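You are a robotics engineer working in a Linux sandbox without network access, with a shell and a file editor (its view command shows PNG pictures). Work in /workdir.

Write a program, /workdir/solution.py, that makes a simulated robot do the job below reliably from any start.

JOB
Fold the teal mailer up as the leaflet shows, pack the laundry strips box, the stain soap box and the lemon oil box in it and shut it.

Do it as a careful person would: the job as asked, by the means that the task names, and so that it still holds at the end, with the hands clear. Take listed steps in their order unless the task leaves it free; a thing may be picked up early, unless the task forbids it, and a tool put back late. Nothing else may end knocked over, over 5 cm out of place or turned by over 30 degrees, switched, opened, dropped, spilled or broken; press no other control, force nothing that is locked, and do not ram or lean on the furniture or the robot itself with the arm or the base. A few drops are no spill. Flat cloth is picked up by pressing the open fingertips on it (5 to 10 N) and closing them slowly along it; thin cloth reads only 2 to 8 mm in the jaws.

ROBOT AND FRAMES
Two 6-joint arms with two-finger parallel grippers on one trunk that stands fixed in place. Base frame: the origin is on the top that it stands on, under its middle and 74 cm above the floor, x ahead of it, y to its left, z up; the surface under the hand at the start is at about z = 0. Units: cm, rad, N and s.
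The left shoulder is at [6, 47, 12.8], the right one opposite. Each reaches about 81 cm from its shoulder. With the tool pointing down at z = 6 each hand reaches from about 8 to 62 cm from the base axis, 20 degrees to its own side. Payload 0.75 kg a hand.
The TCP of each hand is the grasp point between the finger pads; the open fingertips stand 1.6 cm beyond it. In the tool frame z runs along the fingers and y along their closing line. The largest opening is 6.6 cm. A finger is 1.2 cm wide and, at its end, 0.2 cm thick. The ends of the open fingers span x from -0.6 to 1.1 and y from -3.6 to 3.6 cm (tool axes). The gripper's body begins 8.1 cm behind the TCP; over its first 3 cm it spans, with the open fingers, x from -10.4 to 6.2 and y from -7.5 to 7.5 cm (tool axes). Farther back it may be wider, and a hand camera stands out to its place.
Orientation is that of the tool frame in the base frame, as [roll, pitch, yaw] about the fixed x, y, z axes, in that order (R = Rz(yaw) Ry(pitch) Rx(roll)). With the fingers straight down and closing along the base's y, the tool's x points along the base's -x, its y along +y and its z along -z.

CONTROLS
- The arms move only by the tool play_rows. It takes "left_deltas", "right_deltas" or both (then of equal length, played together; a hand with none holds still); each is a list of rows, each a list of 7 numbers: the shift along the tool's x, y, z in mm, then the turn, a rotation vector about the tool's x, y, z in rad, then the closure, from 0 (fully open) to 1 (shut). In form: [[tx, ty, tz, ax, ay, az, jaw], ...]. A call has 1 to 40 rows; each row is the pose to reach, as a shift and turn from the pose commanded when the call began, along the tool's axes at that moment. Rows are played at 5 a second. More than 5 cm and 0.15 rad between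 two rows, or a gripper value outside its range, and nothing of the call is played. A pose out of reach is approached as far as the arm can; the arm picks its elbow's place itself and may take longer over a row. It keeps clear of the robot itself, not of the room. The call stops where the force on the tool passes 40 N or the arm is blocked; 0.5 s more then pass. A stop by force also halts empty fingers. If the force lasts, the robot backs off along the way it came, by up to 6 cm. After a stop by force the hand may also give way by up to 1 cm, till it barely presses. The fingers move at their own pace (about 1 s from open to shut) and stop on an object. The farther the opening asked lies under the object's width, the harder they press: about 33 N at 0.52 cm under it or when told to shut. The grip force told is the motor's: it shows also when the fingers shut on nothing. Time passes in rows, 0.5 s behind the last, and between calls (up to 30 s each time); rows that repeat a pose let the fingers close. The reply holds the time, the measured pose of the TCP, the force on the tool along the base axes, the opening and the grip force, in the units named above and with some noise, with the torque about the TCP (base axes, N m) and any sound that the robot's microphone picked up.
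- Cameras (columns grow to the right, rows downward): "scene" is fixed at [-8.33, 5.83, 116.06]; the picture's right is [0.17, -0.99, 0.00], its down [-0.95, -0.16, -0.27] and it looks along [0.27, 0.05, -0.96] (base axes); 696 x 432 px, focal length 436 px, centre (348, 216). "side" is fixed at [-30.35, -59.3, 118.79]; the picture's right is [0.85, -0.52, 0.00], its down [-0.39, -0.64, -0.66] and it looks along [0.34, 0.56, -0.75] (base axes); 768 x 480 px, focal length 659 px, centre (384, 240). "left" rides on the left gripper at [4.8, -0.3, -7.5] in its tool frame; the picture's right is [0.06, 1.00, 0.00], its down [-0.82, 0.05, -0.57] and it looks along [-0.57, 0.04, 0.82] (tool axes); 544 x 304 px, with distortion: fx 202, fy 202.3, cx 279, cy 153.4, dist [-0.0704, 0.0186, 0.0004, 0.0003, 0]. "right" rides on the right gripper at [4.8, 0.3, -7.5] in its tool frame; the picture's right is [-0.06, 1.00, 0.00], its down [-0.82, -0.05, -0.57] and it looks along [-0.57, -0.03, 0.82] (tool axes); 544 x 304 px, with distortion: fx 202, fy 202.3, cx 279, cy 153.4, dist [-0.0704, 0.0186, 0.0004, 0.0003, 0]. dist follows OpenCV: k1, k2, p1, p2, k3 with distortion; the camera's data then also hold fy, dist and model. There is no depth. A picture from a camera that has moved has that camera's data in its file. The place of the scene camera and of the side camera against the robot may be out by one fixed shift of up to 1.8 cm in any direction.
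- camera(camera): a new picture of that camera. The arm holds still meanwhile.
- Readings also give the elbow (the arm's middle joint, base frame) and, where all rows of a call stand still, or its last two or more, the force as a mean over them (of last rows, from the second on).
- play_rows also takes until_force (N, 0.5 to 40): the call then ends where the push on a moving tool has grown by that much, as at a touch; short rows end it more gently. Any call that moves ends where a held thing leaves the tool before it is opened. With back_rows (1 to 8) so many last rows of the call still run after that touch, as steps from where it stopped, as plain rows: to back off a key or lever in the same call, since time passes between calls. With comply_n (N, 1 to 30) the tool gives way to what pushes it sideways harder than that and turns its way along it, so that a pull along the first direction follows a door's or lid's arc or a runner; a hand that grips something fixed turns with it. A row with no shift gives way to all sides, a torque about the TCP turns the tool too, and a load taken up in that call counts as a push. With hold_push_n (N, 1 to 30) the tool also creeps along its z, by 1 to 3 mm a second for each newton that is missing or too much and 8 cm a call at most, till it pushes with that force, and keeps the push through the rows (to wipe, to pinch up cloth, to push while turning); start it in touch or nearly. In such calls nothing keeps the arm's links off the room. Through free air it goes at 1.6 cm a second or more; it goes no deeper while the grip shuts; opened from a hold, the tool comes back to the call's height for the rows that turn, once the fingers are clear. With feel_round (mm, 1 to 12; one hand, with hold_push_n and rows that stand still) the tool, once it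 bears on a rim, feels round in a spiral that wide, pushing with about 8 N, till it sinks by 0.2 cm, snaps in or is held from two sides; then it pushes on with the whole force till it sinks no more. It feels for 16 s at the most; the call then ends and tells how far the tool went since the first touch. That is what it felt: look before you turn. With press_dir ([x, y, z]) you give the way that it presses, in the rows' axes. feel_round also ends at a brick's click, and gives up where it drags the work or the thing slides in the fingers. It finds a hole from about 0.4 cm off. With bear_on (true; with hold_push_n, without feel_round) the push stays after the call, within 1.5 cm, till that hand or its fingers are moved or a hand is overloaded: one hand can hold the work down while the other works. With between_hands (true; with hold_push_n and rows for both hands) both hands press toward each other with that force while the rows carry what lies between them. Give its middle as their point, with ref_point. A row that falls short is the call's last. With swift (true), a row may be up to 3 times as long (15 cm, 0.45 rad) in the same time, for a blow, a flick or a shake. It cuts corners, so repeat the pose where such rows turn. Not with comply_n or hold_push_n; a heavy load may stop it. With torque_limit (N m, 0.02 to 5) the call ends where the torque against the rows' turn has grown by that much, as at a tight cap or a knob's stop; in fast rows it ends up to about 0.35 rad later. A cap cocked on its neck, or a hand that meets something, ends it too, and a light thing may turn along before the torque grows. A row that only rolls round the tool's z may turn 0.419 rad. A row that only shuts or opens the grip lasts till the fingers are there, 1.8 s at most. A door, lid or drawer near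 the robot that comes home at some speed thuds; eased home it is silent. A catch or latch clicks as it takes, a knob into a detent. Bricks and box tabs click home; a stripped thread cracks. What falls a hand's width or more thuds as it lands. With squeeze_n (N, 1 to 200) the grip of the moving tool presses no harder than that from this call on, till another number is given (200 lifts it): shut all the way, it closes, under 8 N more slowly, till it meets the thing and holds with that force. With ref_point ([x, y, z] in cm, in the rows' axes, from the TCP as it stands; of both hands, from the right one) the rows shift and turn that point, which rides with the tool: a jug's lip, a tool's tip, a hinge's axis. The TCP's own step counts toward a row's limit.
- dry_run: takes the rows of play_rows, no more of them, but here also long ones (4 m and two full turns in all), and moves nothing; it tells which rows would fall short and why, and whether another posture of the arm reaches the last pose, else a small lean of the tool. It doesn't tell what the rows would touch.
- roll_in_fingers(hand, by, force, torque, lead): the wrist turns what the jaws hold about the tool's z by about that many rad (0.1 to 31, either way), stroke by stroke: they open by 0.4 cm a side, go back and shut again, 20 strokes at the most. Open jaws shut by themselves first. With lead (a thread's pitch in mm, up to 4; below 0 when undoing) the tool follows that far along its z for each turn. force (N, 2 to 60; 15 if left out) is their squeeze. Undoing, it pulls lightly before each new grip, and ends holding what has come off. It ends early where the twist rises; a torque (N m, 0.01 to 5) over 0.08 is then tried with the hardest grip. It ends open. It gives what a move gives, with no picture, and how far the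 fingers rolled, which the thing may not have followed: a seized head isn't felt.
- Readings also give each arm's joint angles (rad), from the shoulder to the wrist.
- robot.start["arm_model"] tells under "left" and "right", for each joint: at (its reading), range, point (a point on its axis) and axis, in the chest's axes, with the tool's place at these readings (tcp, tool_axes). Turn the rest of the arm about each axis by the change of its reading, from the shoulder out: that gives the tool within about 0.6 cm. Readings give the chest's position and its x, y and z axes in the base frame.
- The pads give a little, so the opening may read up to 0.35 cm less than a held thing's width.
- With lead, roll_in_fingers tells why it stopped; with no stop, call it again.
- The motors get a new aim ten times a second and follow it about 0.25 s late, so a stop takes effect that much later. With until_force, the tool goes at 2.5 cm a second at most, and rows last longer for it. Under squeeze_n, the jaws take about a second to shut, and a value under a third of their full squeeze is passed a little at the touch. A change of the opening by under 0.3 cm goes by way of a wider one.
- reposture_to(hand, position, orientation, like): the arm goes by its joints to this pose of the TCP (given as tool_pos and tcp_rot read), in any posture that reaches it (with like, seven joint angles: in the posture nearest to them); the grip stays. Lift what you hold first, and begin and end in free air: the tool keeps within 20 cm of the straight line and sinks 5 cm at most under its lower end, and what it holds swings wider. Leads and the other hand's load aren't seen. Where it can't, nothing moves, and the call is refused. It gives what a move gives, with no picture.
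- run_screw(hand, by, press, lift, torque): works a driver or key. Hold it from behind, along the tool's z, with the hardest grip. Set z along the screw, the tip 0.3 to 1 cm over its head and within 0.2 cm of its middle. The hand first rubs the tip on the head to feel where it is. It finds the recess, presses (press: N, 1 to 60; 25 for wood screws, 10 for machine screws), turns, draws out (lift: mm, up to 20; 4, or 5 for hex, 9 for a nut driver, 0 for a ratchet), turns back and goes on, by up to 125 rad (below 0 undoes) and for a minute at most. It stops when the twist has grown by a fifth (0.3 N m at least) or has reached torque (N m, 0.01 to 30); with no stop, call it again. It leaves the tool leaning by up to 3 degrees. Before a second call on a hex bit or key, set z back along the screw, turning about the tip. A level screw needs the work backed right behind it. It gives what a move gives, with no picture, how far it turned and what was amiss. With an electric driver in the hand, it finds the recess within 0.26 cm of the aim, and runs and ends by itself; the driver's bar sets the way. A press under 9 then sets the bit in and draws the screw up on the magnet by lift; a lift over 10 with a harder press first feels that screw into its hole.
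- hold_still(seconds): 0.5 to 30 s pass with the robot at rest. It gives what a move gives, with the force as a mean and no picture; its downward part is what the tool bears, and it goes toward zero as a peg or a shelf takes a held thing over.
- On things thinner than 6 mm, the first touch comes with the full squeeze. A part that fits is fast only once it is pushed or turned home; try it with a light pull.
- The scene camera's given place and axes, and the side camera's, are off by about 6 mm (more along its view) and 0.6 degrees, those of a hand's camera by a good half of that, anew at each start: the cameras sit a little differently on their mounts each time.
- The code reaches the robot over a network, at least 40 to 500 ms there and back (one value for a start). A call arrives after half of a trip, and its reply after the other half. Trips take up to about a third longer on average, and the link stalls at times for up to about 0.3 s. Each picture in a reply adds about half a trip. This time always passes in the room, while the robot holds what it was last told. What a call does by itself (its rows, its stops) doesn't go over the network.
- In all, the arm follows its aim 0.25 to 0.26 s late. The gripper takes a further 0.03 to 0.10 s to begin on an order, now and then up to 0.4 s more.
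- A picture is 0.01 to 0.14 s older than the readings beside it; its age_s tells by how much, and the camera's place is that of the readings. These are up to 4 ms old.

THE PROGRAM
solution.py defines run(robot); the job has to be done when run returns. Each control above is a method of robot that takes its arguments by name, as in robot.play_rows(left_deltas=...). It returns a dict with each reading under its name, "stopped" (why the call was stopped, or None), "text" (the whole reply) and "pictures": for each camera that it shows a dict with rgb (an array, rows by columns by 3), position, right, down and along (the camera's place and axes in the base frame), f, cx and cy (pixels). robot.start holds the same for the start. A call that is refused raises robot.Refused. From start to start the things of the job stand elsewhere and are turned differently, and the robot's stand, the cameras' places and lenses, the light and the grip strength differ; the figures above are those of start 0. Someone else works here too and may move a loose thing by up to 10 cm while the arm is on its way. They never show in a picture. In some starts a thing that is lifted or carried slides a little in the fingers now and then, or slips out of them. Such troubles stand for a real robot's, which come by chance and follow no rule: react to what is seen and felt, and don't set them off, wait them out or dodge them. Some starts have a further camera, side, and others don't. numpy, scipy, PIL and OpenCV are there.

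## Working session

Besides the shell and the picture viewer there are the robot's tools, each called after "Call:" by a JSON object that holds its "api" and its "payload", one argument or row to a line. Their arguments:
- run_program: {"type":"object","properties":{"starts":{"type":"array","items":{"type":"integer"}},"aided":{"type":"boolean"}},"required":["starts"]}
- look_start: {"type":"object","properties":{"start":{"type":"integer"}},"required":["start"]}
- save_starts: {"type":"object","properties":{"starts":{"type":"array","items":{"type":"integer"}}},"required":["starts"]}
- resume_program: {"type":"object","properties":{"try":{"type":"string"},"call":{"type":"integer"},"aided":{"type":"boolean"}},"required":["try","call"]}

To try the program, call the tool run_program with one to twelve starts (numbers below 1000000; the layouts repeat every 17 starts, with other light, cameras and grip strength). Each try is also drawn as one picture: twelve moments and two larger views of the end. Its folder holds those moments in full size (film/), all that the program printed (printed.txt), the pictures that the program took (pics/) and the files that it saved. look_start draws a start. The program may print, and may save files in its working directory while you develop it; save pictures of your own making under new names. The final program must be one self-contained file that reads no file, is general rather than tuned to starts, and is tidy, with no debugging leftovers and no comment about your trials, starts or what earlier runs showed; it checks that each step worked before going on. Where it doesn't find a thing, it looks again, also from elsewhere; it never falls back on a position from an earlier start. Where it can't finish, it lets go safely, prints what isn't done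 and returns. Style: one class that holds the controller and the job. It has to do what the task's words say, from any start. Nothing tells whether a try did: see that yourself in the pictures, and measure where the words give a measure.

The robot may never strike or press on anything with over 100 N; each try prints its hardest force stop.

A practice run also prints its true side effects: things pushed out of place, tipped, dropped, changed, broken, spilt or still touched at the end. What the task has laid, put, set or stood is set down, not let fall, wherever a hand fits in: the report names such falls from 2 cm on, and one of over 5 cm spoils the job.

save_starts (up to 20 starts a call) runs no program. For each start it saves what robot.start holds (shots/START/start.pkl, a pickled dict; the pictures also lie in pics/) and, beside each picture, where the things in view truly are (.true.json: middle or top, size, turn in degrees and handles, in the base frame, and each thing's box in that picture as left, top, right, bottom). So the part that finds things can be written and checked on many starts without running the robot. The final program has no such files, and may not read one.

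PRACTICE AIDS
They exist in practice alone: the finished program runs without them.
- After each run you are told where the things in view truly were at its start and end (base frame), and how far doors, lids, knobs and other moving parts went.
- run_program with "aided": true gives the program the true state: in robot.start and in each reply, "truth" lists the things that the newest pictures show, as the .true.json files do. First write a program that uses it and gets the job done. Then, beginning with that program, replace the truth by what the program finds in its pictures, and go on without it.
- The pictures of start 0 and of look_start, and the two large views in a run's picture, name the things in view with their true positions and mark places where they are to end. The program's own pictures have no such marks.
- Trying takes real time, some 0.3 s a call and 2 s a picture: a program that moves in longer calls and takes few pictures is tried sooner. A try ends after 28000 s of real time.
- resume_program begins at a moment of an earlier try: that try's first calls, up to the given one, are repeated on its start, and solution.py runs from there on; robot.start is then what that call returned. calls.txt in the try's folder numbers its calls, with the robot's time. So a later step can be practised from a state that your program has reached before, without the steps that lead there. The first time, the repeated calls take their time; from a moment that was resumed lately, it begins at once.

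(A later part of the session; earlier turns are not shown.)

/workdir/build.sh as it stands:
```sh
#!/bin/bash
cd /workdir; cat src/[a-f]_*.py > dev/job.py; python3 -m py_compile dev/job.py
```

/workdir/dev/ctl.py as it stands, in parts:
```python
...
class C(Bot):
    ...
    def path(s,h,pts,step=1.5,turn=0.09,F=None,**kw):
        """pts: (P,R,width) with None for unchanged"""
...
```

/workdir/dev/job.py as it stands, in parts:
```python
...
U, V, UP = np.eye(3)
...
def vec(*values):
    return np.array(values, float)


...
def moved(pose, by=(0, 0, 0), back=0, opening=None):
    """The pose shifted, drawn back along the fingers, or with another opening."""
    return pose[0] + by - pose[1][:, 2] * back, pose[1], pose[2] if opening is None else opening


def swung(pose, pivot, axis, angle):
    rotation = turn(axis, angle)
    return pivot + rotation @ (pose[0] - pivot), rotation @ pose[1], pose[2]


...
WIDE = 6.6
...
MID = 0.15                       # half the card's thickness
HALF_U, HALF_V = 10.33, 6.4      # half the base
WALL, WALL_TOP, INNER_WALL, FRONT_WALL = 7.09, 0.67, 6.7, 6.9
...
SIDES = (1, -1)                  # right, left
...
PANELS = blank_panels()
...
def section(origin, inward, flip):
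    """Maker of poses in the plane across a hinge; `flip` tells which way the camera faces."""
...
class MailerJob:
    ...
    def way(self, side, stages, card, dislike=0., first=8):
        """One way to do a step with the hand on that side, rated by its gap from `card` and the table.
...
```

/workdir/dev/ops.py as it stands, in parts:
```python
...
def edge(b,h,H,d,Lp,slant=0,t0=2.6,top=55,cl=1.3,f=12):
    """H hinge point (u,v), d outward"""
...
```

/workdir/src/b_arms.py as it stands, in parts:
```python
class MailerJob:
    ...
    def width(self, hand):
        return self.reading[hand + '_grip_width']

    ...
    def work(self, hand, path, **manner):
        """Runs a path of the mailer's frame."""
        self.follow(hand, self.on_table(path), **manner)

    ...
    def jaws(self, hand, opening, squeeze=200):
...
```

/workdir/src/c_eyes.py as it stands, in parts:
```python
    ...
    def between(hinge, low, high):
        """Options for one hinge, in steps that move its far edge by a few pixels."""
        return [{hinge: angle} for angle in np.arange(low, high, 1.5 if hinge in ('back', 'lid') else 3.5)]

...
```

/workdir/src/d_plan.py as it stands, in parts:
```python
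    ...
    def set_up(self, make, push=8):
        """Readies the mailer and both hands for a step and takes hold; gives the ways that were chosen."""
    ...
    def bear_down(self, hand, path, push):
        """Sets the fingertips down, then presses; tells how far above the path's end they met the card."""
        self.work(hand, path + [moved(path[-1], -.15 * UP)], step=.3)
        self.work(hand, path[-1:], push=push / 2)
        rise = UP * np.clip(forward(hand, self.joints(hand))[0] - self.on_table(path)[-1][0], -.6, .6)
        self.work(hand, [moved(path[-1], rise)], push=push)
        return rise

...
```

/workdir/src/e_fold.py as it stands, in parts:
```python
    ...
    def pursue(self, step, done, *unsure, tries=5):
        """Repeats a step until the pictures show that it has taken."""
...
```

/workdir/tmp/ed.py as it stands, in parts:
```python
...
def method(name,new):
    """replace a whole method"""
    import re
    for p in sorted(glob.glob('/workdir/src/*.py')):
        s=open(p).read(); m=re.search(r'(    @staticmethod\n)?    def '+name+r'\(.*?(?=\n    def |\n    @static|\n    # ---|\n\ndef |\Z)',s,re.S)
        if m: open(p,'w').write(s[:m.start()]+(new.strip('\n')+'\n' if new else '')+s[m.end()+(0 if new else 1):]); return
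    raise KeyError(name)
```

```bash
cd /workdir; cat src/f_pack.py; cat dev/debug.py; cat dev/stub.py; cat tmp/e1.py
```

```text
    # -------------------------------------------------------------------------------- the packing

    def spot(self, name, views):
        """Finds a box near where it was last seen, else anywhere; tells whether it was found."""
        searches = [(self.boxes[name], 13)] if name in self.boxes else []
        for centre, span in searches + [(vec(10, 0), 45)]:
            box, score = max((self.find_box(name, [view], centre, span, .4, [BOARD_TOP]) for view in views),
                             key=lambda option: option[1])
            if score > .5:
                self.boxes[name] = box
                return True
        return False

    def seek(self, name):
        """Looks for a box with all cameras, from new places too while it doesn't show."""
        for attempt in range(6):
            if attempt:
                target = np.r_[self.boxes.get(name, self.place)[:2], 0]
                hand = HANDS[(int(target[1] < 0) + attempt // 4) % 2]
                joints, _ = self.viewpoints(hand, target, (30, 40), (55, 75))
                self.transit(hand, self.random.choice(joints), WIDE)
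            if self.spot(name, [self.shoot(camera) for camera in ('scene', *HANDS)]):
                return self.boxes[name]
        raise RuntimeError('the box was not found')

    @staticmethod
    def box_grip(name, x, y, yaw, floor, slant):
        """Pose that holds a box across its width, with the camera toward `yaw`."""
        size = BOXES[name][0]
        return (vec(x, y, floor + (.5 if BOXES[name][2] else .8)),
                tool(slope(yaw, slant - 90), slope(yaw, 0)), size[1])

    def pick_path(self, hand, name, box, slant):
        """Hovering and gripping pose over a box, for the easier of the two ways round, and the slack."""
        options = []
        for yaw in (box[2], box[2] + 180):
            grip = self.box_grip(name, *box[:2], yaw, box[3] - BOXES[name][0][2], slant)
            path = [moved(grip, rise * UP, opening=min(WIDE, grip[2] + 2.2)) for rise in (10, 0)]
            options.append((path, self.posture(hand, path)[1]))
        return max(options, key=lambda option: option[1])

    def berth(self, name, u, slant):
        """Path down into the mailer; the outer boxes lean so that the hand keeps off the side walls."""
        size, _, lean = BOXES[name]
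        level = self.box_grip(name, u, BOX_V, 90, 2 * MID + .05, slant)
        down = swung(level, vec(u - np.sign(lean) * size[1] / 2, 0, 2 * MID), V, -lean)
        return [[moved(level, (-u / 3, -2, 10.5))], [moved(down, (0, -.8, 8)), moved(down, 2.5 * UP)], [down]]

    def placing(self, name):
        card, ways = self.card(), []
        for side, slant in product(SIDES, (15, 28)):
            way = self.way(side, self.berth(name, BOXES[name][1], slant), cKDTree(card))
            slack = self.pick_path(way.hand, name, self.boxes[name], slant)[1]
            ways.append(way._replace(margin=min(way.margin, slack / 12)))
        return ways, [], card

    def in_mailer(self, box):
        """A box's u, v and its turn from the mailer's v axis."""
        u, v, _ = self.unplaced(box[:3])
        return vec(u, v, (box[2] - self.place[2]) % 180 - 90)

    def pack(self, name):
        size, u, _ = BOXES[name]

        def step(_):
            self.seek(name)
            way, = self.arrange(lambda: self.placing(name))
            hand, slant = way.hand, 90 + np.degrees(np.arcsin(way.stages[0][0][1][2, 2]))
            self.make_room(way)
            for _ in range(3):
                path = self.pick_path(hand, name, self.boxes[name], slant)[0]
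                self.approach(hand, path)
                view, guess = self.shoot(hand), self.boxes[name]
                box, score = self.find_box(name, [view], guess, 3, .12, (0, BOARD_TOP))
                if score > .5:
                    self.boxes[name] = box
                    break
                self.seek(name)
            else:
                raise InterruptedError('the box does not show under the hand')
            hover, grip = min((self.pick_path(hand, name, box, slant)[0] for _ in SIDES),
                              key=lambda option: abs(option[0][1] - path[0][1]).sum())
            self.engaged.append(hand)
            self.follow(hand, [moved(grip, 4 * UP)], step=2)
            self.follow(hand, [grip], step=.8)
            self.jaws(hand, 0, squeeze=20)
            if abs(self.width(hand) - size[1] + .15) > .4:
                raise InterruptedError('the box is not square in the fingers')
            self.follow(hand, [moved(hover, opening=0.)], fragile=True)
            self.carry(hand, name, slant)

        self.pursue(step, lambda: name in self.packed)

    def carry(self, hand, name, slant):
        size, u, lean = BOXES[name]
        if not lean:
            edges = [self.packed[other][0] - np.sign(BOXES[other][1]) * BOXES[other][0][1] / 2
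                     for other in self.packed]
            u = np.mean(edges)
        (over,), near, down = ([moved(pose, opening=0.) for pose in stage] for stage in self.berth(name, u, slant))
        self.approach(hand, self.on_table([over] + near + down))
        self.glance()
        self.work(hand, near, fragile=True)
        self.work(hand, down, step=.5, fragile=True)
        self.jaws(hand, size[1] + (.8 if lean else .4))
        self.work(hand, [moved(pose, opening=self.opening[hand]) for pose in near[::-1]] + [moved(over, opening=WIDE)])
        self.engaged.remove(hand)
        self.glance()
        box, score = self.find_box(name, [self.shoot(hand)], placed(vec(u, BOX_V, 0)[None], self.place)[0], 3, .12,
                                   [2 * MID])
        if score > .4:
            self.packed[name] = self.in_mailer(box)

    # ------------------------------------------------------------------------------ the whole job

    def steps(self):
        names = {1: 'right', -1: 'left'}
        return [('find the blank and pull it into the open', self.survey),
                ('lift the front wall off the table', self.prise_front),
                ('raise the back wall', self.raise_back),
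                ('raise the front wall', self.raise_front),
                *((f'fold in the {names[side]} {end} ear', partial(self.fold_ear, end, side))
                  for side in SIDES for end in ('back', 'front')),
                *((f'fold the {names[side]} side wall', partial(self.fold_side, side)) for side in SIDES),
                *((f'pack the {name} box', partial(self.pack, name)) for name in BOXES),
                ('fold the tuck flap', self.crease_tuck),
                *((f'fold the {names[side]} wing', partial(self.crease_wing, side)) for side in SIDES),
                ('shut the lid', self.shut_lid)]

    def run(self):
        steps = self.steps()
        for number, (_, step) in enumerate(steps):
            try:
                step()
            except (RuntimeError, InterruptedError, self.robot.Refused) as failure:
                self.let_go()
                print(f'Stopped, since {failure}. Not done:', '; '.join(what for what, _ in steps[number:]))
                return
        print('The mailer is folded, packed and shut.')


def run(robot):
    MailerJob(robot).run()
import sys, json, pickle, time, traceback, os, builtins
sys.path.insert(0,'/workdir/dev')
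import importlib, job
from job import *
np.set_printoptions(precision=2,suppress=True,linewidth=170)
LONG={'front':'front wall','back':'back wall','lid':'lid','tuck':'tuck flap'}; SH={'front':'F','back':'B','lid':'Lid','tuck':'Tk'}
for s,n in((1,'right'),(-1,'left')):
    c=n[0].upper()
    for k,l,sh in(('outer','outer wall',c+'o'),('top','wall top',c+'t'),('inner','inner wall',c+'i'),('front ear','front ear','e'+c+'F'),('back ear','back ear','e'+c+'B'),('wing','lid wing','w'+c)):
        LONG[k,s]=f'{n} {l}'; SH[k,s]=sh
KEEP=('picture','camera','read')
class Debug(MailerJob):
    def __init__(s,robot,out='log.txt'):
        super().__init__(robot); s.n=0; s.T={}; s.out=open(out,'w'); s.records=[]; s.fresh={}; s.t0=time.process_time(); s.told={}; s.pics=[]; s.calls=[]
        job.print=s.log
        s.note(robot.start)
    def log(s,*a): builtins.print(s.n,*a,file=s.out,flush=True)
    def note(s,r):
        for t in r.get('truth') or []: s.T[t['name']]=t; s.fresh[t['name']]=t
    def call(s,control,**k):
        try: r=super().call(control,**k)
        except s.robot.Refused as e: s.n+=1; s.log('  REFUSED',control,str(e)[:200]); raise
        s.n+=1; s.note(s.reading); s.calls.append(dict(n=s.n,control=control,reading={kk:v for kk,v in s.reading.items() if kk not in('pictures','text')},aim=dict(s.aim),place=s.place.copy(),errors=s.errors.copy()))
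        if r: s.log('  STOP',control,r[:110],[v for kk,v in s.reading.items() if 'out of reach' in kk])
        if s.reading.get('heard'): s.log('  heard',s.reading['heard'])
        return r
    def shoot(s,camera):
        real=s.robot
        class Tap:
            def camera(_,camera):
                r=real.camera(camera=camera); s.note(r); return r
        s.robot=Tap()
        try: v=super().shoot(camera)
        finally: s.robot=real
        s.n+=1; v['n']=s.n
        s.pics.append(dict(n=s.n,camera=camera,read=v['read'],picture={k:x for k,x in v['picture'].items() if k!='rgb'},png=cv2.imencode('.png',v['picture']['rgb'])[1] if CFG.get('png') else None))
        return v
    def state(s): return dict(place=s.place.copy(),angle=dict(s.angle),errors=s.errors.copy())
    def report(s,tag):
        m=s.fresh.get('teal mailer') or s.T.get('teal mailer'); t=''
        if m:
            d=vec(*m['centre'][:2],m['yaw'])-s.place; d[2]=wrap(d[2]); t=f" off {d[0]:.1f},{d[1]:.1f},{d[2]:.0f}"+(f" tilt {m['tilt']}" if m['tilt'] else '')
        out=[]
        for k,l in LONG.items():
            tr=s.fresh.get('teal mailer '+l); e=s.angle[k]
            if tr and (abs(tr['now']-e)>6 or abs(tr['now']-s.told.get(k,0))>6): out.append(f"{SH[k]}={e:.0f}/{tr['now']:.0f}"); s.told[k]=tr['now']
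            elif not tr and abs(e-s.told.get(k,0))>8: out.append(f"{SH[k]}={e:.0f}"); s.told[k]=e
        s.log(tag,f"{s.place[0]:.1f},{s.place[1]:.1f},{s.place[2]:.0f}"+t,' '.join(out))
    def track(s,views,unsure=()):
        rec=dict(ns=[v['n'] for v in views],before=s.state(),unsure=unsure,truth=dict(s.fresh)); s.records.append(rec)
        try: super().track(views,unsure)
        finally: rec['after']=s.state(); s.report('look' if not s.engaged and len(s.watching)==2 else ' glance'); s.fresh={}
    def fit(s,views,*a,learn=False,**k):
        rec=dict(ns=[v['n'] for v in views],before=s.state(),truth=dict(s.fresh),learn=True)
        r=super().fit(views,*a,learn=learn,**k)
        if learn:
            s.records.append(rec); rec['after']=s.state(); s.report(f'calib {r[0]} {r[1]:.2f}'); s.fresh={}
            if CFG.get('verbose'): s.log('  L',s.errors[:12],'\n    R',s.errors[12:24],'\n    S',s.errors[24:])
        return r
    def transit(s,hand,*a,**k):
        r=super().transit(hand,*a,**k)
        if r<-.3: s.log(f'  tight transit {hand} {r:.1f}')
        return r
    def plan(s,works,holds,*a):
        st,ways,ex=super().plan(works,holds,*a); p=s.place if st is None else st
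        s.log('  plan','stay' if st is None else st,f'c{ex:.1f}',*[f"{w.hand}#{[id(x) for x in L].index(id(w))}/{len(L)} m{w.margin:.1f} r{s.reach(w,p[None])[0]:.1f}" for w,L in zip(ways,(works,holds))])
        return st,ways,ex
    def take_hold(s,way,push):
        super().take_hold(way,push); s.log('   hold',way.hand[0],way.stages[2][-1][0],way.stages[2][-1][1][:,2],'w',s.width(way.hand),'F',np.round(s.reading[way.hand+'_force']))
    def slide(s,goal):
        a=s.place; super().slide(goal); s.log('   slid',a,'->',s.place)
    def follow(s,hand,path,push=0,*a,**k):
        super().follow(hand,path,push,*a,**k)
        if CFG.get('verbose'): s.ts(hand)
    def ts(s,hand,tag=''):
        M=turn(UP,s.place[2]); P,R=forward(hand,s.joints(hand))[:2]; a,Ra,_=s.pose(hand)
        s.log('   ',tag,hand[0],np.round((P-s.place*(1,1,0))@M,1),'err',np.round((P-a)@M,2),'r',np.round(Rotation.from_matrix(R@Ra.T).as_rotvec(degrees=True)@M,1),'F',np.round(vec(*s.reading[hand+'_force'])@M),'w',s.width(hand),'g',s.reading[hand+'_gripper_force'])
    def snap(s,name,*cams):
        ims=[cv2.resize(s.robot.camera(camera=c)['pictures'][c]['rgb'][...,::-1],(544,304)) for c in cams]; s.n+=len(cams); cv2.imwrite(name+'.png',np.hstack(ims))
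    def find_box(s,name,views,centre,span,step,floors):
        b,sc=super().find_box(name,views,centre,span,step,floors); t=s.T.get(name+' box')
        if span<5 or CFG.get('verbose'): s.log('  box',name,views[0]['camera'],b,f'{sc:.2f}',*(('off',vec(*t['centre'][:2],t['yaw'],t['foot_top_z'][1])-b) if t else ()))
        return b,sc
    def save(s,name):
        d={k:v for k,v in s.__dict__.items() if k not in('robot','out','records','pics','calls','reading','survey_views','t0')}
        if d['room'] is not None: d['room']=d['room'].astype(np.float16)
        pickle.dump(d,open(name,'wb'))
    def load(s,name):
        s.__dict__.update(pickle.load(open(name,'rb'))); s.room=s.room.astype(float); s.ahead=1 if s.hand_at[1]=='right' else -1
    def steps(s):
        def wrapped(i,what,f):
            def g():
                if i: s.save(f'cp{i:02d}.pkl')
                s.log(f'== {i} {what}  cpu {time.process_time()-s.t0:.0f}')
                f()
            return what,g
        L=[wrapped(i,*x) for i,x in enumerate(super().steps())]
        return L[CFG.get('first',0):CFG.get('last',99)+1]
CFG={}
def main(robot):
    CFG.update(json.load(open('/workdir/dev/cfg.json')))
    b=Debug(robot)
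    try:
        if CFG.get('load'): b.load(CFG['load']); b.look()
        if CFG.get('exp'): exec(open(CFG['exp']).read(),dict(globals(),b=b))
        else: b.run()
        b.save(f"cp{min(CFG.get('last',98)+1,99):02d}.pkl")
    except Exception: b.log(traceback.format_exc()[-1500:])
    b.log(f'cpu {time.process_time()-b.t0:.0f}')
    pickle.dump((b.records,b.pics,b.calls),open('records.pkl','wb'))
import sys
sys.path.insert(0,'/workdir/dev')
def run(robot):
    import debug
    debug.main(robot)
def T(tag,hand):
    r=b.robot.camera(camera=hand); b.n+=1; b.note(r); t=b.T
    R=b.reading; P,Rm=forward(hand,b.joints(hand))[:2]; M=turn(UP,b.place[2]); y=(M.T@Rm)[:,1]; y=y*np.sign(y[1])
    b.log(tag,'F',t['teal mailer front wall']['now'],'v %.2f'%b.unplaced(vec(*t['teal mailer']['centre']))[1],'tip',b.unplaced(P)[1:],'lean %.1f'%atan2(y[2],y[1]),'f',np.round(vec(*R[hand+'_force'])@M),'w',R[hand+'_grip_width'],'g',R[hand+'_gripper_force'])
    return r['pictures'][hand]['rgb'][70:170,170:380,::-1]
rows=[]
for lean,sq,push in((2.2,8,12),(2.2,20,12),(1.5,8,12),(2.9,8,12),(2.2,8,6)):
    (hand,(_,near,down,arc),*_),=b.set_up(lambda: b.prising(lean)); b.log('--',lean,sq,push)
    b.work(hand,near,step=2); rise=b.bear_down(hand,down,push); ims=[T('down',hand)]
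    p=moved(down[0],rise); b.jaws(hand,5.0,squeeze=sq); ims.append(T('shut',hand)); w=b.width(hand)
    pivot=vec(0,p[0][1]+6.9-w/2-.2,MID)
    for a in (1.5,3,6,9):
        b.work(hand,[moved(swung(p,pivot,U,-a),opening=5.0)],push=push); ims.append(T(f'a{a}',hand))
    b.work(hand,[moved(p,.2*UP,opening=5.0)]); b.jaws(hand,WIDE); b.let_go(); b.look(b.between('front',0,50)); rows.append(np.hstack(ims))
cv2.imwrite('x.png',np.vstack(rows))
```

```bash
cd /workdir; ls runs | tail -12; cat runs/055*/log.txt; cat tmp/ed.py; grep -n "def prise" -A32 dev/ops.py | head -70
```

```text
047_start2
048_start2
049_start2
050_start2
051_start2
052_start2
053_start1
053_start2
053_start3
054_start2
054_start3
055_start2
81 look 22.8,19.9,-109 off 0.5,-0.2,-0 
81   plan stay c1.0 left#4/8 m2.1 r1.6
85  glance 22.9,19.9,-109 off 0.4,-0.2,-0 
85 -- 2.2 8 12
90 down F 0.0 v 0.49 tip [-10.58   0.22] lean 2.4 f [ 4.  2. 10.] w 6.61 g 0.0
92 shut F 0.0 v 0.36 tip [-10.48   0.25] lean 2.6 f [2. 1. 9.] w 6.09 g 8.6
94 a1.5 F 1.6 v 0.36 tip [-10.49   0.33] lean 0.9 f [-2. -1. 13.] w 6.08 g 8.1
96 a3 F 2.7 v 0.36 tip [-10.55   0.36] lean -0.3 f [-5. -3. 14.] w 6.08 g 8.3
98 a6 F 6.0 v 0.36 tip [-10.52   0.63] lean -3.5 f [-5. -5. 15.] w 6.08 g 8.1
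100 a9 F 8.9 v 0.36 tip [-10.49   0.84] lean -6.5 f [-4. -3. 15.] w 6.08 g 7.9
109 look 23.1,19.9,-109 off 0.5,-0.3,-0 
109   plan stay c1.0 left#5/8 m2.1 r1.6
113  glance 23.1,19.9,-109 off 0.5,-0.3,-0 
113 -- 2.2 20 12
118 down F 0.0 v 0.49 tip [-10.67   0.18] lean 2.3 f [-1. -1. 17.] w 6.54 g 0.1
120 shut F 0.0 v 0.36 tip [-10.53   0.24] lean 2.5 f [-3. -1. 18.] w 5.85 g 18.5
122 a1.5 F 1.7 v 0.36 tip [-10.54   0.32] lean 0.8 f [-6. -4. 17.] w 5.85 g 18.6
124 a3 F 3.1 v 0.36 tip [-10.52   0.44] lean -0.6 f [-5. -4. 14.] w 5.85 g 18.9
126 a6 F 5.9 v 0.36 tip [-10.52   0.65] lean -3.5 f [-6. -4. 16.] w 5.85 g 18.3
128 a9 F 9.0 v 0.36 tip [-10.49   0.81] lean -6.5 f [-7. -5. 16.] w 5.86 g 18.1
137 look 23.1,19.9,-108 off 0.5,-0.3,-1 
137   plan stay c1.0 left#5/8 m2.0 r1.7
141  glance 23.1,19.9,-108 off 0.5,-0.3,-1 
141 -- 1.5 8 12
146 down F 0.0 v 0.60 tip [-10.63   0.28] lean 1.7 f [ 2. -0.  6.] w 6.6 g 0.0
148 shut F 0.0 v 0.38 tip [-10.49   0.28] lean 1.8 f [2. 1. 9.] w 5.99 g 6.7
150 a1.5 F 0.0 v 0.38 tip [-10.5    0.32] lean 0.4 f [-3. -1. 13.] w 5.99 g 7.0
152 a3 F 0.0 v 0.25 tip [-10.28   0.43] lean -1.4 f [-1.  2.  6.] w 5.26 g 1.5
154 a6 F 0.0 v 0.15 tip [-10.31   0.54] lean -4.5 f [-2.  1.  8.] w 5.02 g 0.5
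156 a9 F 0.0 v 0.12 tip [-10.32   0.69] lean -7.2 f [-1.  1.  6.] w 5.05 g 0.7
165 look 22.7,20.1,-108 off 0.5,-0.2,-1 
165   plan stay c0.9 left#5/8 m2.1 r1.4
169  glance 22.7,20.1,-109 off 0.5,-0.2,-0 
169 -- 2.9 8 12
174 down F 0.0 v 0.57 tip [-10.64   0.22] lean 2.9 f [ 1.  1. 15.] w 6.61 g 0.0
176 shut F 0.0 v 0.29 tip [-10.89   0.16] lean 2.8 f [ 0. -2. 16.] w 5.38 g 8.7
178 a1.5 F 1.4 v 0.29 tip [-10.87   0.29] lean 1.4 f [-6. -6. 18.] w 5.38 g 9.6
180 a3 F 2.8 v 0.38 tip [-10.87   0.46] lean -0.1 f [-4. -6. 15.] w 5.38 g 8.5
182 a6 F 5.9 v 0.38 tip [-10.85   0.65] lean -3.1 f [-5. -5. 15.] w 5.38 g 9.2
184 a9 F 8.9 v 0.38 tip [-10.8    0.85] lean -6.3 f [-6. -6. 18.] w 5.38 g 8.3
193 look 22.8,20.0,-108 off 0.4,-0.2,-0 
193   plan stay c0.9 left#5/8 m2.1 r1.5
197  glance 22.7,20.0,-108 off 0.5,-0.2,-0 
197 -- 2.2 8 6
202 down F 0.0 v 0.50 tip [-10.66   0.27] lean 2.1 f [2. 1. 4.] w 6.63 g 0.0
204 shut F 0.0 v 0.37 tip [-10.67   0.22] lean 2.2 f [ 2. -0.  4.] w 5.77 g 5.1
206 a1.5 F 1.5 v 0.37 tip [-10.67   0.29] lean 0.7 f [-2. -2.  6.] w 5.77 g 5.1
208 a3 F 3.0 v 0.37 tip [-10.59   0.45] lean -0.9 f [-4. -2.  8.] w 5.76 g 9.3
210 a6 F 1.0 v 0.37 tip [-10.57   0.65] lean -3.6 f [-5. -3. 11.] w 5.76 g 9.2
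212 a9 F 0.0 v 0.37 tip [-10.58   0.68] lean -6.7 f [-2. -4.  5.] w 5.26 g 0.1
221 look 22.6,20.1,-108 off 0.4,-0.2,-0 
221 cpu 8
import glob
def sub(old,new,count=1):
    hits=[p for p in sorted(glob.glob('/workdir/src/*.py')) if old in open(p).read()]
    assert len(hits)==1 and (count!=1 or open(hits[0]).read().count(old)==1),(len(hits),old[:80])
    s=open(hits[0]).read(); open(hits[0],'w').write(s.replace(old,new))
def method(name,new):
    """replace a whole method"""
    import re
    for p in sorted(glob.glob('/workdir/src/*.py')):
        s=open(p).read(); m=re.search(r'(    @staticmethod\n)?    def '+name+r'\(.*?(?=\n    def |\n    @static|\n    # ---|\n\ndef |\Z)',s,re.S)
        if m: open(p,'w').write(s[:m.start()]+(new.strip('\n')+'\n' if new else '')+s[m.end()+(0 if new else 1):]); return
    raise KeyError(name)
```

View /workdir/start0/pics/000_scene.png

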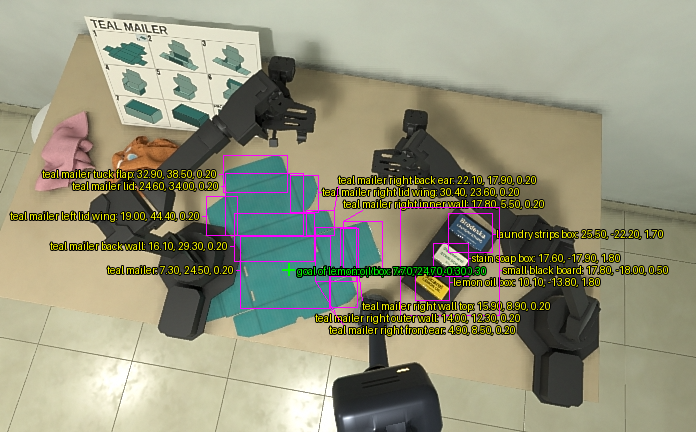

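```bash
cd /workdir; cat > tmp/p.py <<'EOF'
import sys; sys.path.insert(0,'/workdir/tmp')
from ed import *
method('prising','''
    def prising(self, lean=2.5):
        """Ways to pinch the flat front wall between its edge and its face and to tip it up.

        The hand leans so that its outer finger reaches down to the table, beside the edge.
        """
        card, ways = self.card(), []
        tree = cKDTree(card)
        for side, u, flip in product(SIDES, (3, -3), SIDES):
            down = section(vec(u, -HALF_V, 0), V, flip)(vec(WIDE / 2 - FRONT_WALL - .6, 2 * MID), 90 - lean, WIDE)
            arc = [swung(down, PANELS['front'][1], U, -angle) for angle in range(0, 56, 11)]
            ways.append(self.way(side, [[moved(down, 9 * UP)], [moved(down, .8 * UP)], [down], arc], tree))
        return ways, [], card
''')
method('prise_front','''
    def prise_front(self):
        """The flat blank offers no grip until its front wall stands off the table."""
        def step(attempt):
            (hand, (_, near, down, _), *_), = self.set_up(lambda: self.prising((2.5, 3, 2.1)[attempt % 3]))
            self.work(hand, near, step=2)
            grip = moved(down[0], self.bear_down(hand, down, 13), opening=5.)
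            self.jaws(hand, 5, squeeze=14)
            if self.reading[hand + '_gripper_force'] > 5:
                hinge = vec(0, grip[0][1] - self.width(hand) / 2 + FRONT_WALL - .2, MID)
                arc = [swung(grip, hinge, U, -angle) for angle in (1, 2, 3, 4.5, *range(6, 56, 3))]
                self.work(hand, arc, push=13)
                self.work(hand, [moved(pose, .1 * UP) for pose in arc[:11:-1]])
                self.angle['front'] = 20.
            self.jaws(hand, WIDE)

        self.pursue(step, lambda: self.angle['front'] > 12, self.between('front', 0, 50), tries=10)
''')
EOF
python3 tmp/p.py; ./build.sh; echo '{"load":"/workdir/runs/054_start2/cp01.pkl","first":1,"last":9}' > dev/cfg.json; cat solution.py
```

```text
import sys
sys.path.insert(0,'/workdir/dev')
def run(robot):
    import debug
    debug.main(robot)
```

Call:
{"api": "resume_program", "payload": {
  "try": "054_start2",
  "call": 78,
  "aided": true
}}

```text
start 2: the program ran to its end; ended at 389 s after 197 calls; force stops 0; side effects: none; picture: runs/056_start2/film.png
truly, at the start (base frame, cm): teal mailer middle [10.8, 20.3, 0.2], turned -111.0 degrees; laundry strips box middle [27.7, -22.1, 1.7], turned -76.0 degrees; teal mailer inside top [11.2, 20.2, 0.3], turned -111.0 degrees; stain soap box middle [18.9, -24.3, 1.8], turned -76.0 degrees; lemon oil box middle [10.7, -26.4, 1.8], turned -76.0 degrees; teal mailer tuck flap middle [38.0, 9.8, 0.2], turned to -0.0 degrees (shut 90.0, open 0.0); teal mailer lid middle [29.2, 13.2, 0.2], turned to -0.0 degrees (shut 90.0, open 0.0); teal mailer right lid wing middle [25.0, 2.1, 0.2], turned to 0.0 degrees (shut 90.0, open 0.0); teal mailer left lid wing middle [33.6, 24.2, 0.2], turned to 0.0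 degrees (shut 90.0, open 0.0); teal mailer back wall middle [20.1, 16.7, 0.2], turned to -0.0 degrees (shut 90.0, open 0.0); small black board middle [19.2, -24.3, 0.5], turned -76.0 degrees; teal mailer right back ear middle [15.3, 4.8, 0.2], turned to 0.0 degrees (shut 90.0, open 0.0); teal mailer left back ear middle [24.6, 28.8, 0.2], turned to 0.0 degrees (shut 90.0, open 0.0); teal mailer right outer wall middle [5.8, 7.4, 0.2], turned to 0.0 degrees (shut 90.0, open 0.0); teal mailer left outer wall middle [15.9, 33.3, 0.2], turned to 0.0 degrees (shut 90.0, open 0.0); teal mailer right wall top middle [4.4, 3.8, 0.2], turned to 0.0 degrees (shut 90.0, open 0.0)
truly, at the end (base frame, cm): teal mailer middle [24.4, 14.4, 0.2], turned -90.0 degrees; laundry strips box middle [27.7, -22.1, 1.7], turned -76.0 degrees; teal mailer inside top [24.8, 14.4, 0.3], turned -90.0 degrees; stain soap box middle [18.9, -24.3, 1.8], turned -76.0 degrees; lemon oil box middle [10.7, -26.4, 1.8], turned -76.0 degrees; teal mailer right front ear middle [16.2, 1.6, 3.2], turned to -15.6 degrees (shut 90.0, open 0.0); teal mailer left front ear middle [16.3, 27.2, 3.2], turned to -15.6 degrees (shut 90.0, open 0.0); teal mailer front wall middle [17.0, 14.4, 3.5], turned to 72.8 degrees (shut 90.0, open 0.0); teal mailer right outer wall middle [24.3, 0.5, 0.2], turned to 0.3 degrees (shut 90.0, open 0.0); teal mailer right wall top middle [24.3, -3.4, 0.2], turned to -0.0 degrees (shut 90.0, open 0.0); teal mailer right back ear middle [33.2, 1.4, 2.5], turned to 0.0 degrees (shut 90.0, open 0.0); teal mailer right lid wing middle [40.3, 2.4, 9.6], turned to 0.1 degrees (shut 90.0, open 0.0); teal mailer right inner wall middle [24.3, -7.3, 0.2], turned to -0.0 degrees (shut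 90.0, open 0.0); teal mailer left lid wing middle [40.4, 26.1, 9.6], turned to 0.0 degrees (shut 90.0, open 0.0); teal mailer left outer wall middle [24.5, 28.3, 0.2], turned to 0.2 degrees (shut 90.0, open 0.0); teal mailer lid middle [40.3, 14.2, 9.5], turned to 1.1 degrees (shut 90.0, open 0.0)
truly, parts that move: teal mailer tuck flap turns from 90 (shut) to 0 (open) degrees: -0 at the start, -0 to 0.1 on the way, 0.1 at the end; teal mailer lid turns from 90 (shut) to 0 (open) degrees: -0 at the start, -0 to 4.3 on the way, 1.1 at the end; teal mailer right lid wing turns from 90 (shut) to 0 (open) degrees: 0 at the start, 0 to 0.1 on the way, 0.1 at the end; teal mailer left lid wing turns from 90 (shut) to 0 (open) degrees: 0 at the start, 0 to 0 on the way, 0 at the end; teal mailer back wall turns from 90 (shut) to 0 (open) degrees: -0 at the start, -0 to 64.1 on the way, 44.1 at the end; teal mailer right back ear turns from 90 (shut) to 0 (open) degrees: 0 at the start, 0 to 0 on the way, 0 at the end; teal mailer left back ear turns from 90 (shut) to 0 (open) degrees: 0 at the start, -0.1 to 0 on the way, -0.1 at the end; teal mailer right outer wall turns from 90 (shut) to 0 (open) degrees: 0 at the start, 0 to 0.7 on the way, 0.3 at the end
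```

```bash
cd /workdir; cat runs/056*/log.txt
```

```text
81 look 22.8,19.9,-109 off 0.5,-0.2,0 
81 == 1 lift the front wall off the table  cpu 0
81   plan stay c1.0 left#5/8 m2.0 r1.5
85  glance 22.8,19.9,-109 off 0.5,-0.2,0 
100 look 22.7,19.9,-109 off 0.5,-0.2,-0 F=22/23
100 == 2 raise the back wall  cpu 2
100   plan stay c1.0 left#12/24 m2.3 r1.0 right#49/120 m1.4 r1.4
108  glance 22.7,19.9,-109 off 0.5,-0.2,-0 
112    hold r [ 5.  23.   0.3] [-0.5  -0.   -0.87] w 0.03 F [0. 0. 8.]
132 look 22.4,20.0,-109 off 0.5,-0.3,-0 F=63/62 B=44/45
132 == 3 raise the front wall  cpu 8
132   plan [ 23.5  15.  -90. ] c1.0 left#4/8 m3.0 r1.2 right#58/120 m1.1 r1.1
136   tight transit left -0.5
139  glance 22.3,20.0,-109 off 0.6,-0.3,-0 
142    hold l [ 2.5  -8.27  3.8 ] [ 0.    0.46 -0.89] w 0.18 F [ 1. -0.  3.]
149   tight transit left -1.5
153 look 23.4,15.1,-90 off 0.6,-0.3,-0 
153    slid [  22.38   19.96 -108.71] -> [ 23.43  15.09 -89.67]
153   plan stay c1.0 left#4/8 m3.0 r1.2 right#56/120 m1.4 r1.4
160  glance 23.5,15.1,-90 off 0.5,-0.3,-0 
164    hold r [7.  2.5 0.3] [-0.5  -0.   -0.87] w 0.0 F [ 1.  2. 14.]
178 look 23.7,15.0,-90 off 0.5,-0.3,-0 F=77/75 eRF=-10/-10 eLF=-24/-10
178   plan stay c1.0 left#4/8 m3.4 r1.1 right#58/120 m1.1 r1.1
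185  glance 23.7,14.9,-90 off 0.5,-0.2,-0 eLF=-24/-10
189    hold r [7.  2.5 0.3] [-0.5  -0.   -0.87] w 0.01 F [2. 6. 8.]
203 look 23.9,14.6,-90 off 0.6,-0.2,-1 F=103/81 eRF=0/-16 eLF=2/-16
203 == 4 fold in the right back ear  cpu 20
203   plan stay c0.9 right#0/2 m1.7 r0.9 left#0/6 m3.4 r1.1
210  glance 23.9,14.5,-90 off 0.6,-0.1,-1 F=101/81 eRF=-0/-16 eLF=1/-16
212 Starting the step afresh: the fingers closed on nothing
221 look 23.9,14.6,-90 off 0.5,-0.2,0 F=101/74 eRF=-1/-16 eLF=-1/-16
221   plan stay c0.9 right#0/2 m1.8 r0.9 left#0/6 m3.5 r1.1
228  glance 24.0,14.6,-90 off 0.4,-0.2,-0 F=100/74 eRF=-2/-16 eLF=-1/-16
230 Starting the step afresh: the fingers closed on nothing
239 look 23.9,14.6,-90 off 0.5,-0.2,0 F=104/73 eRF=-1/-16 eLF=-1/-16
239   plan stay c0.9 right#0/2 m1.7 r0.9 left#0/6 m3.4 r1.1
246  glance 23.9,14.6,-90 off 0.5,-0.2,-0 F=101/73 eRF=-1/-16 eLF=-0/-16
248 Starting the step afresh: the fingers closed on nothing
257 look 23.9,14.6,-90 off 0.5,-0.2,0 F=101/73 eRF=-1/-16 eLF=-1/-16
257   plan stay c0.9 right#0/2 m1.9 r0.9 left#0/6 m3.5 r1.1
264  glance 23.9,14.6,-90 off 0.5,-0.2,-0 F=101/73 eRF=-1/-16 eLF=-0/-16
266 Starting the step afresh: the fingers closed on nothing
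275 look 23.9,14.6,-90 off 0.5,-0.2,0 F=104/73 eRF=-2/-16 eLF=-1/-16
275 Stopped, since it did not take in 4 tries. Not done: fold in the right back ear; fold in the right front ear; fold in the left back ear; fold in the left front ear; fold the right side wall; fold the left side wall
275 cpu 29
```

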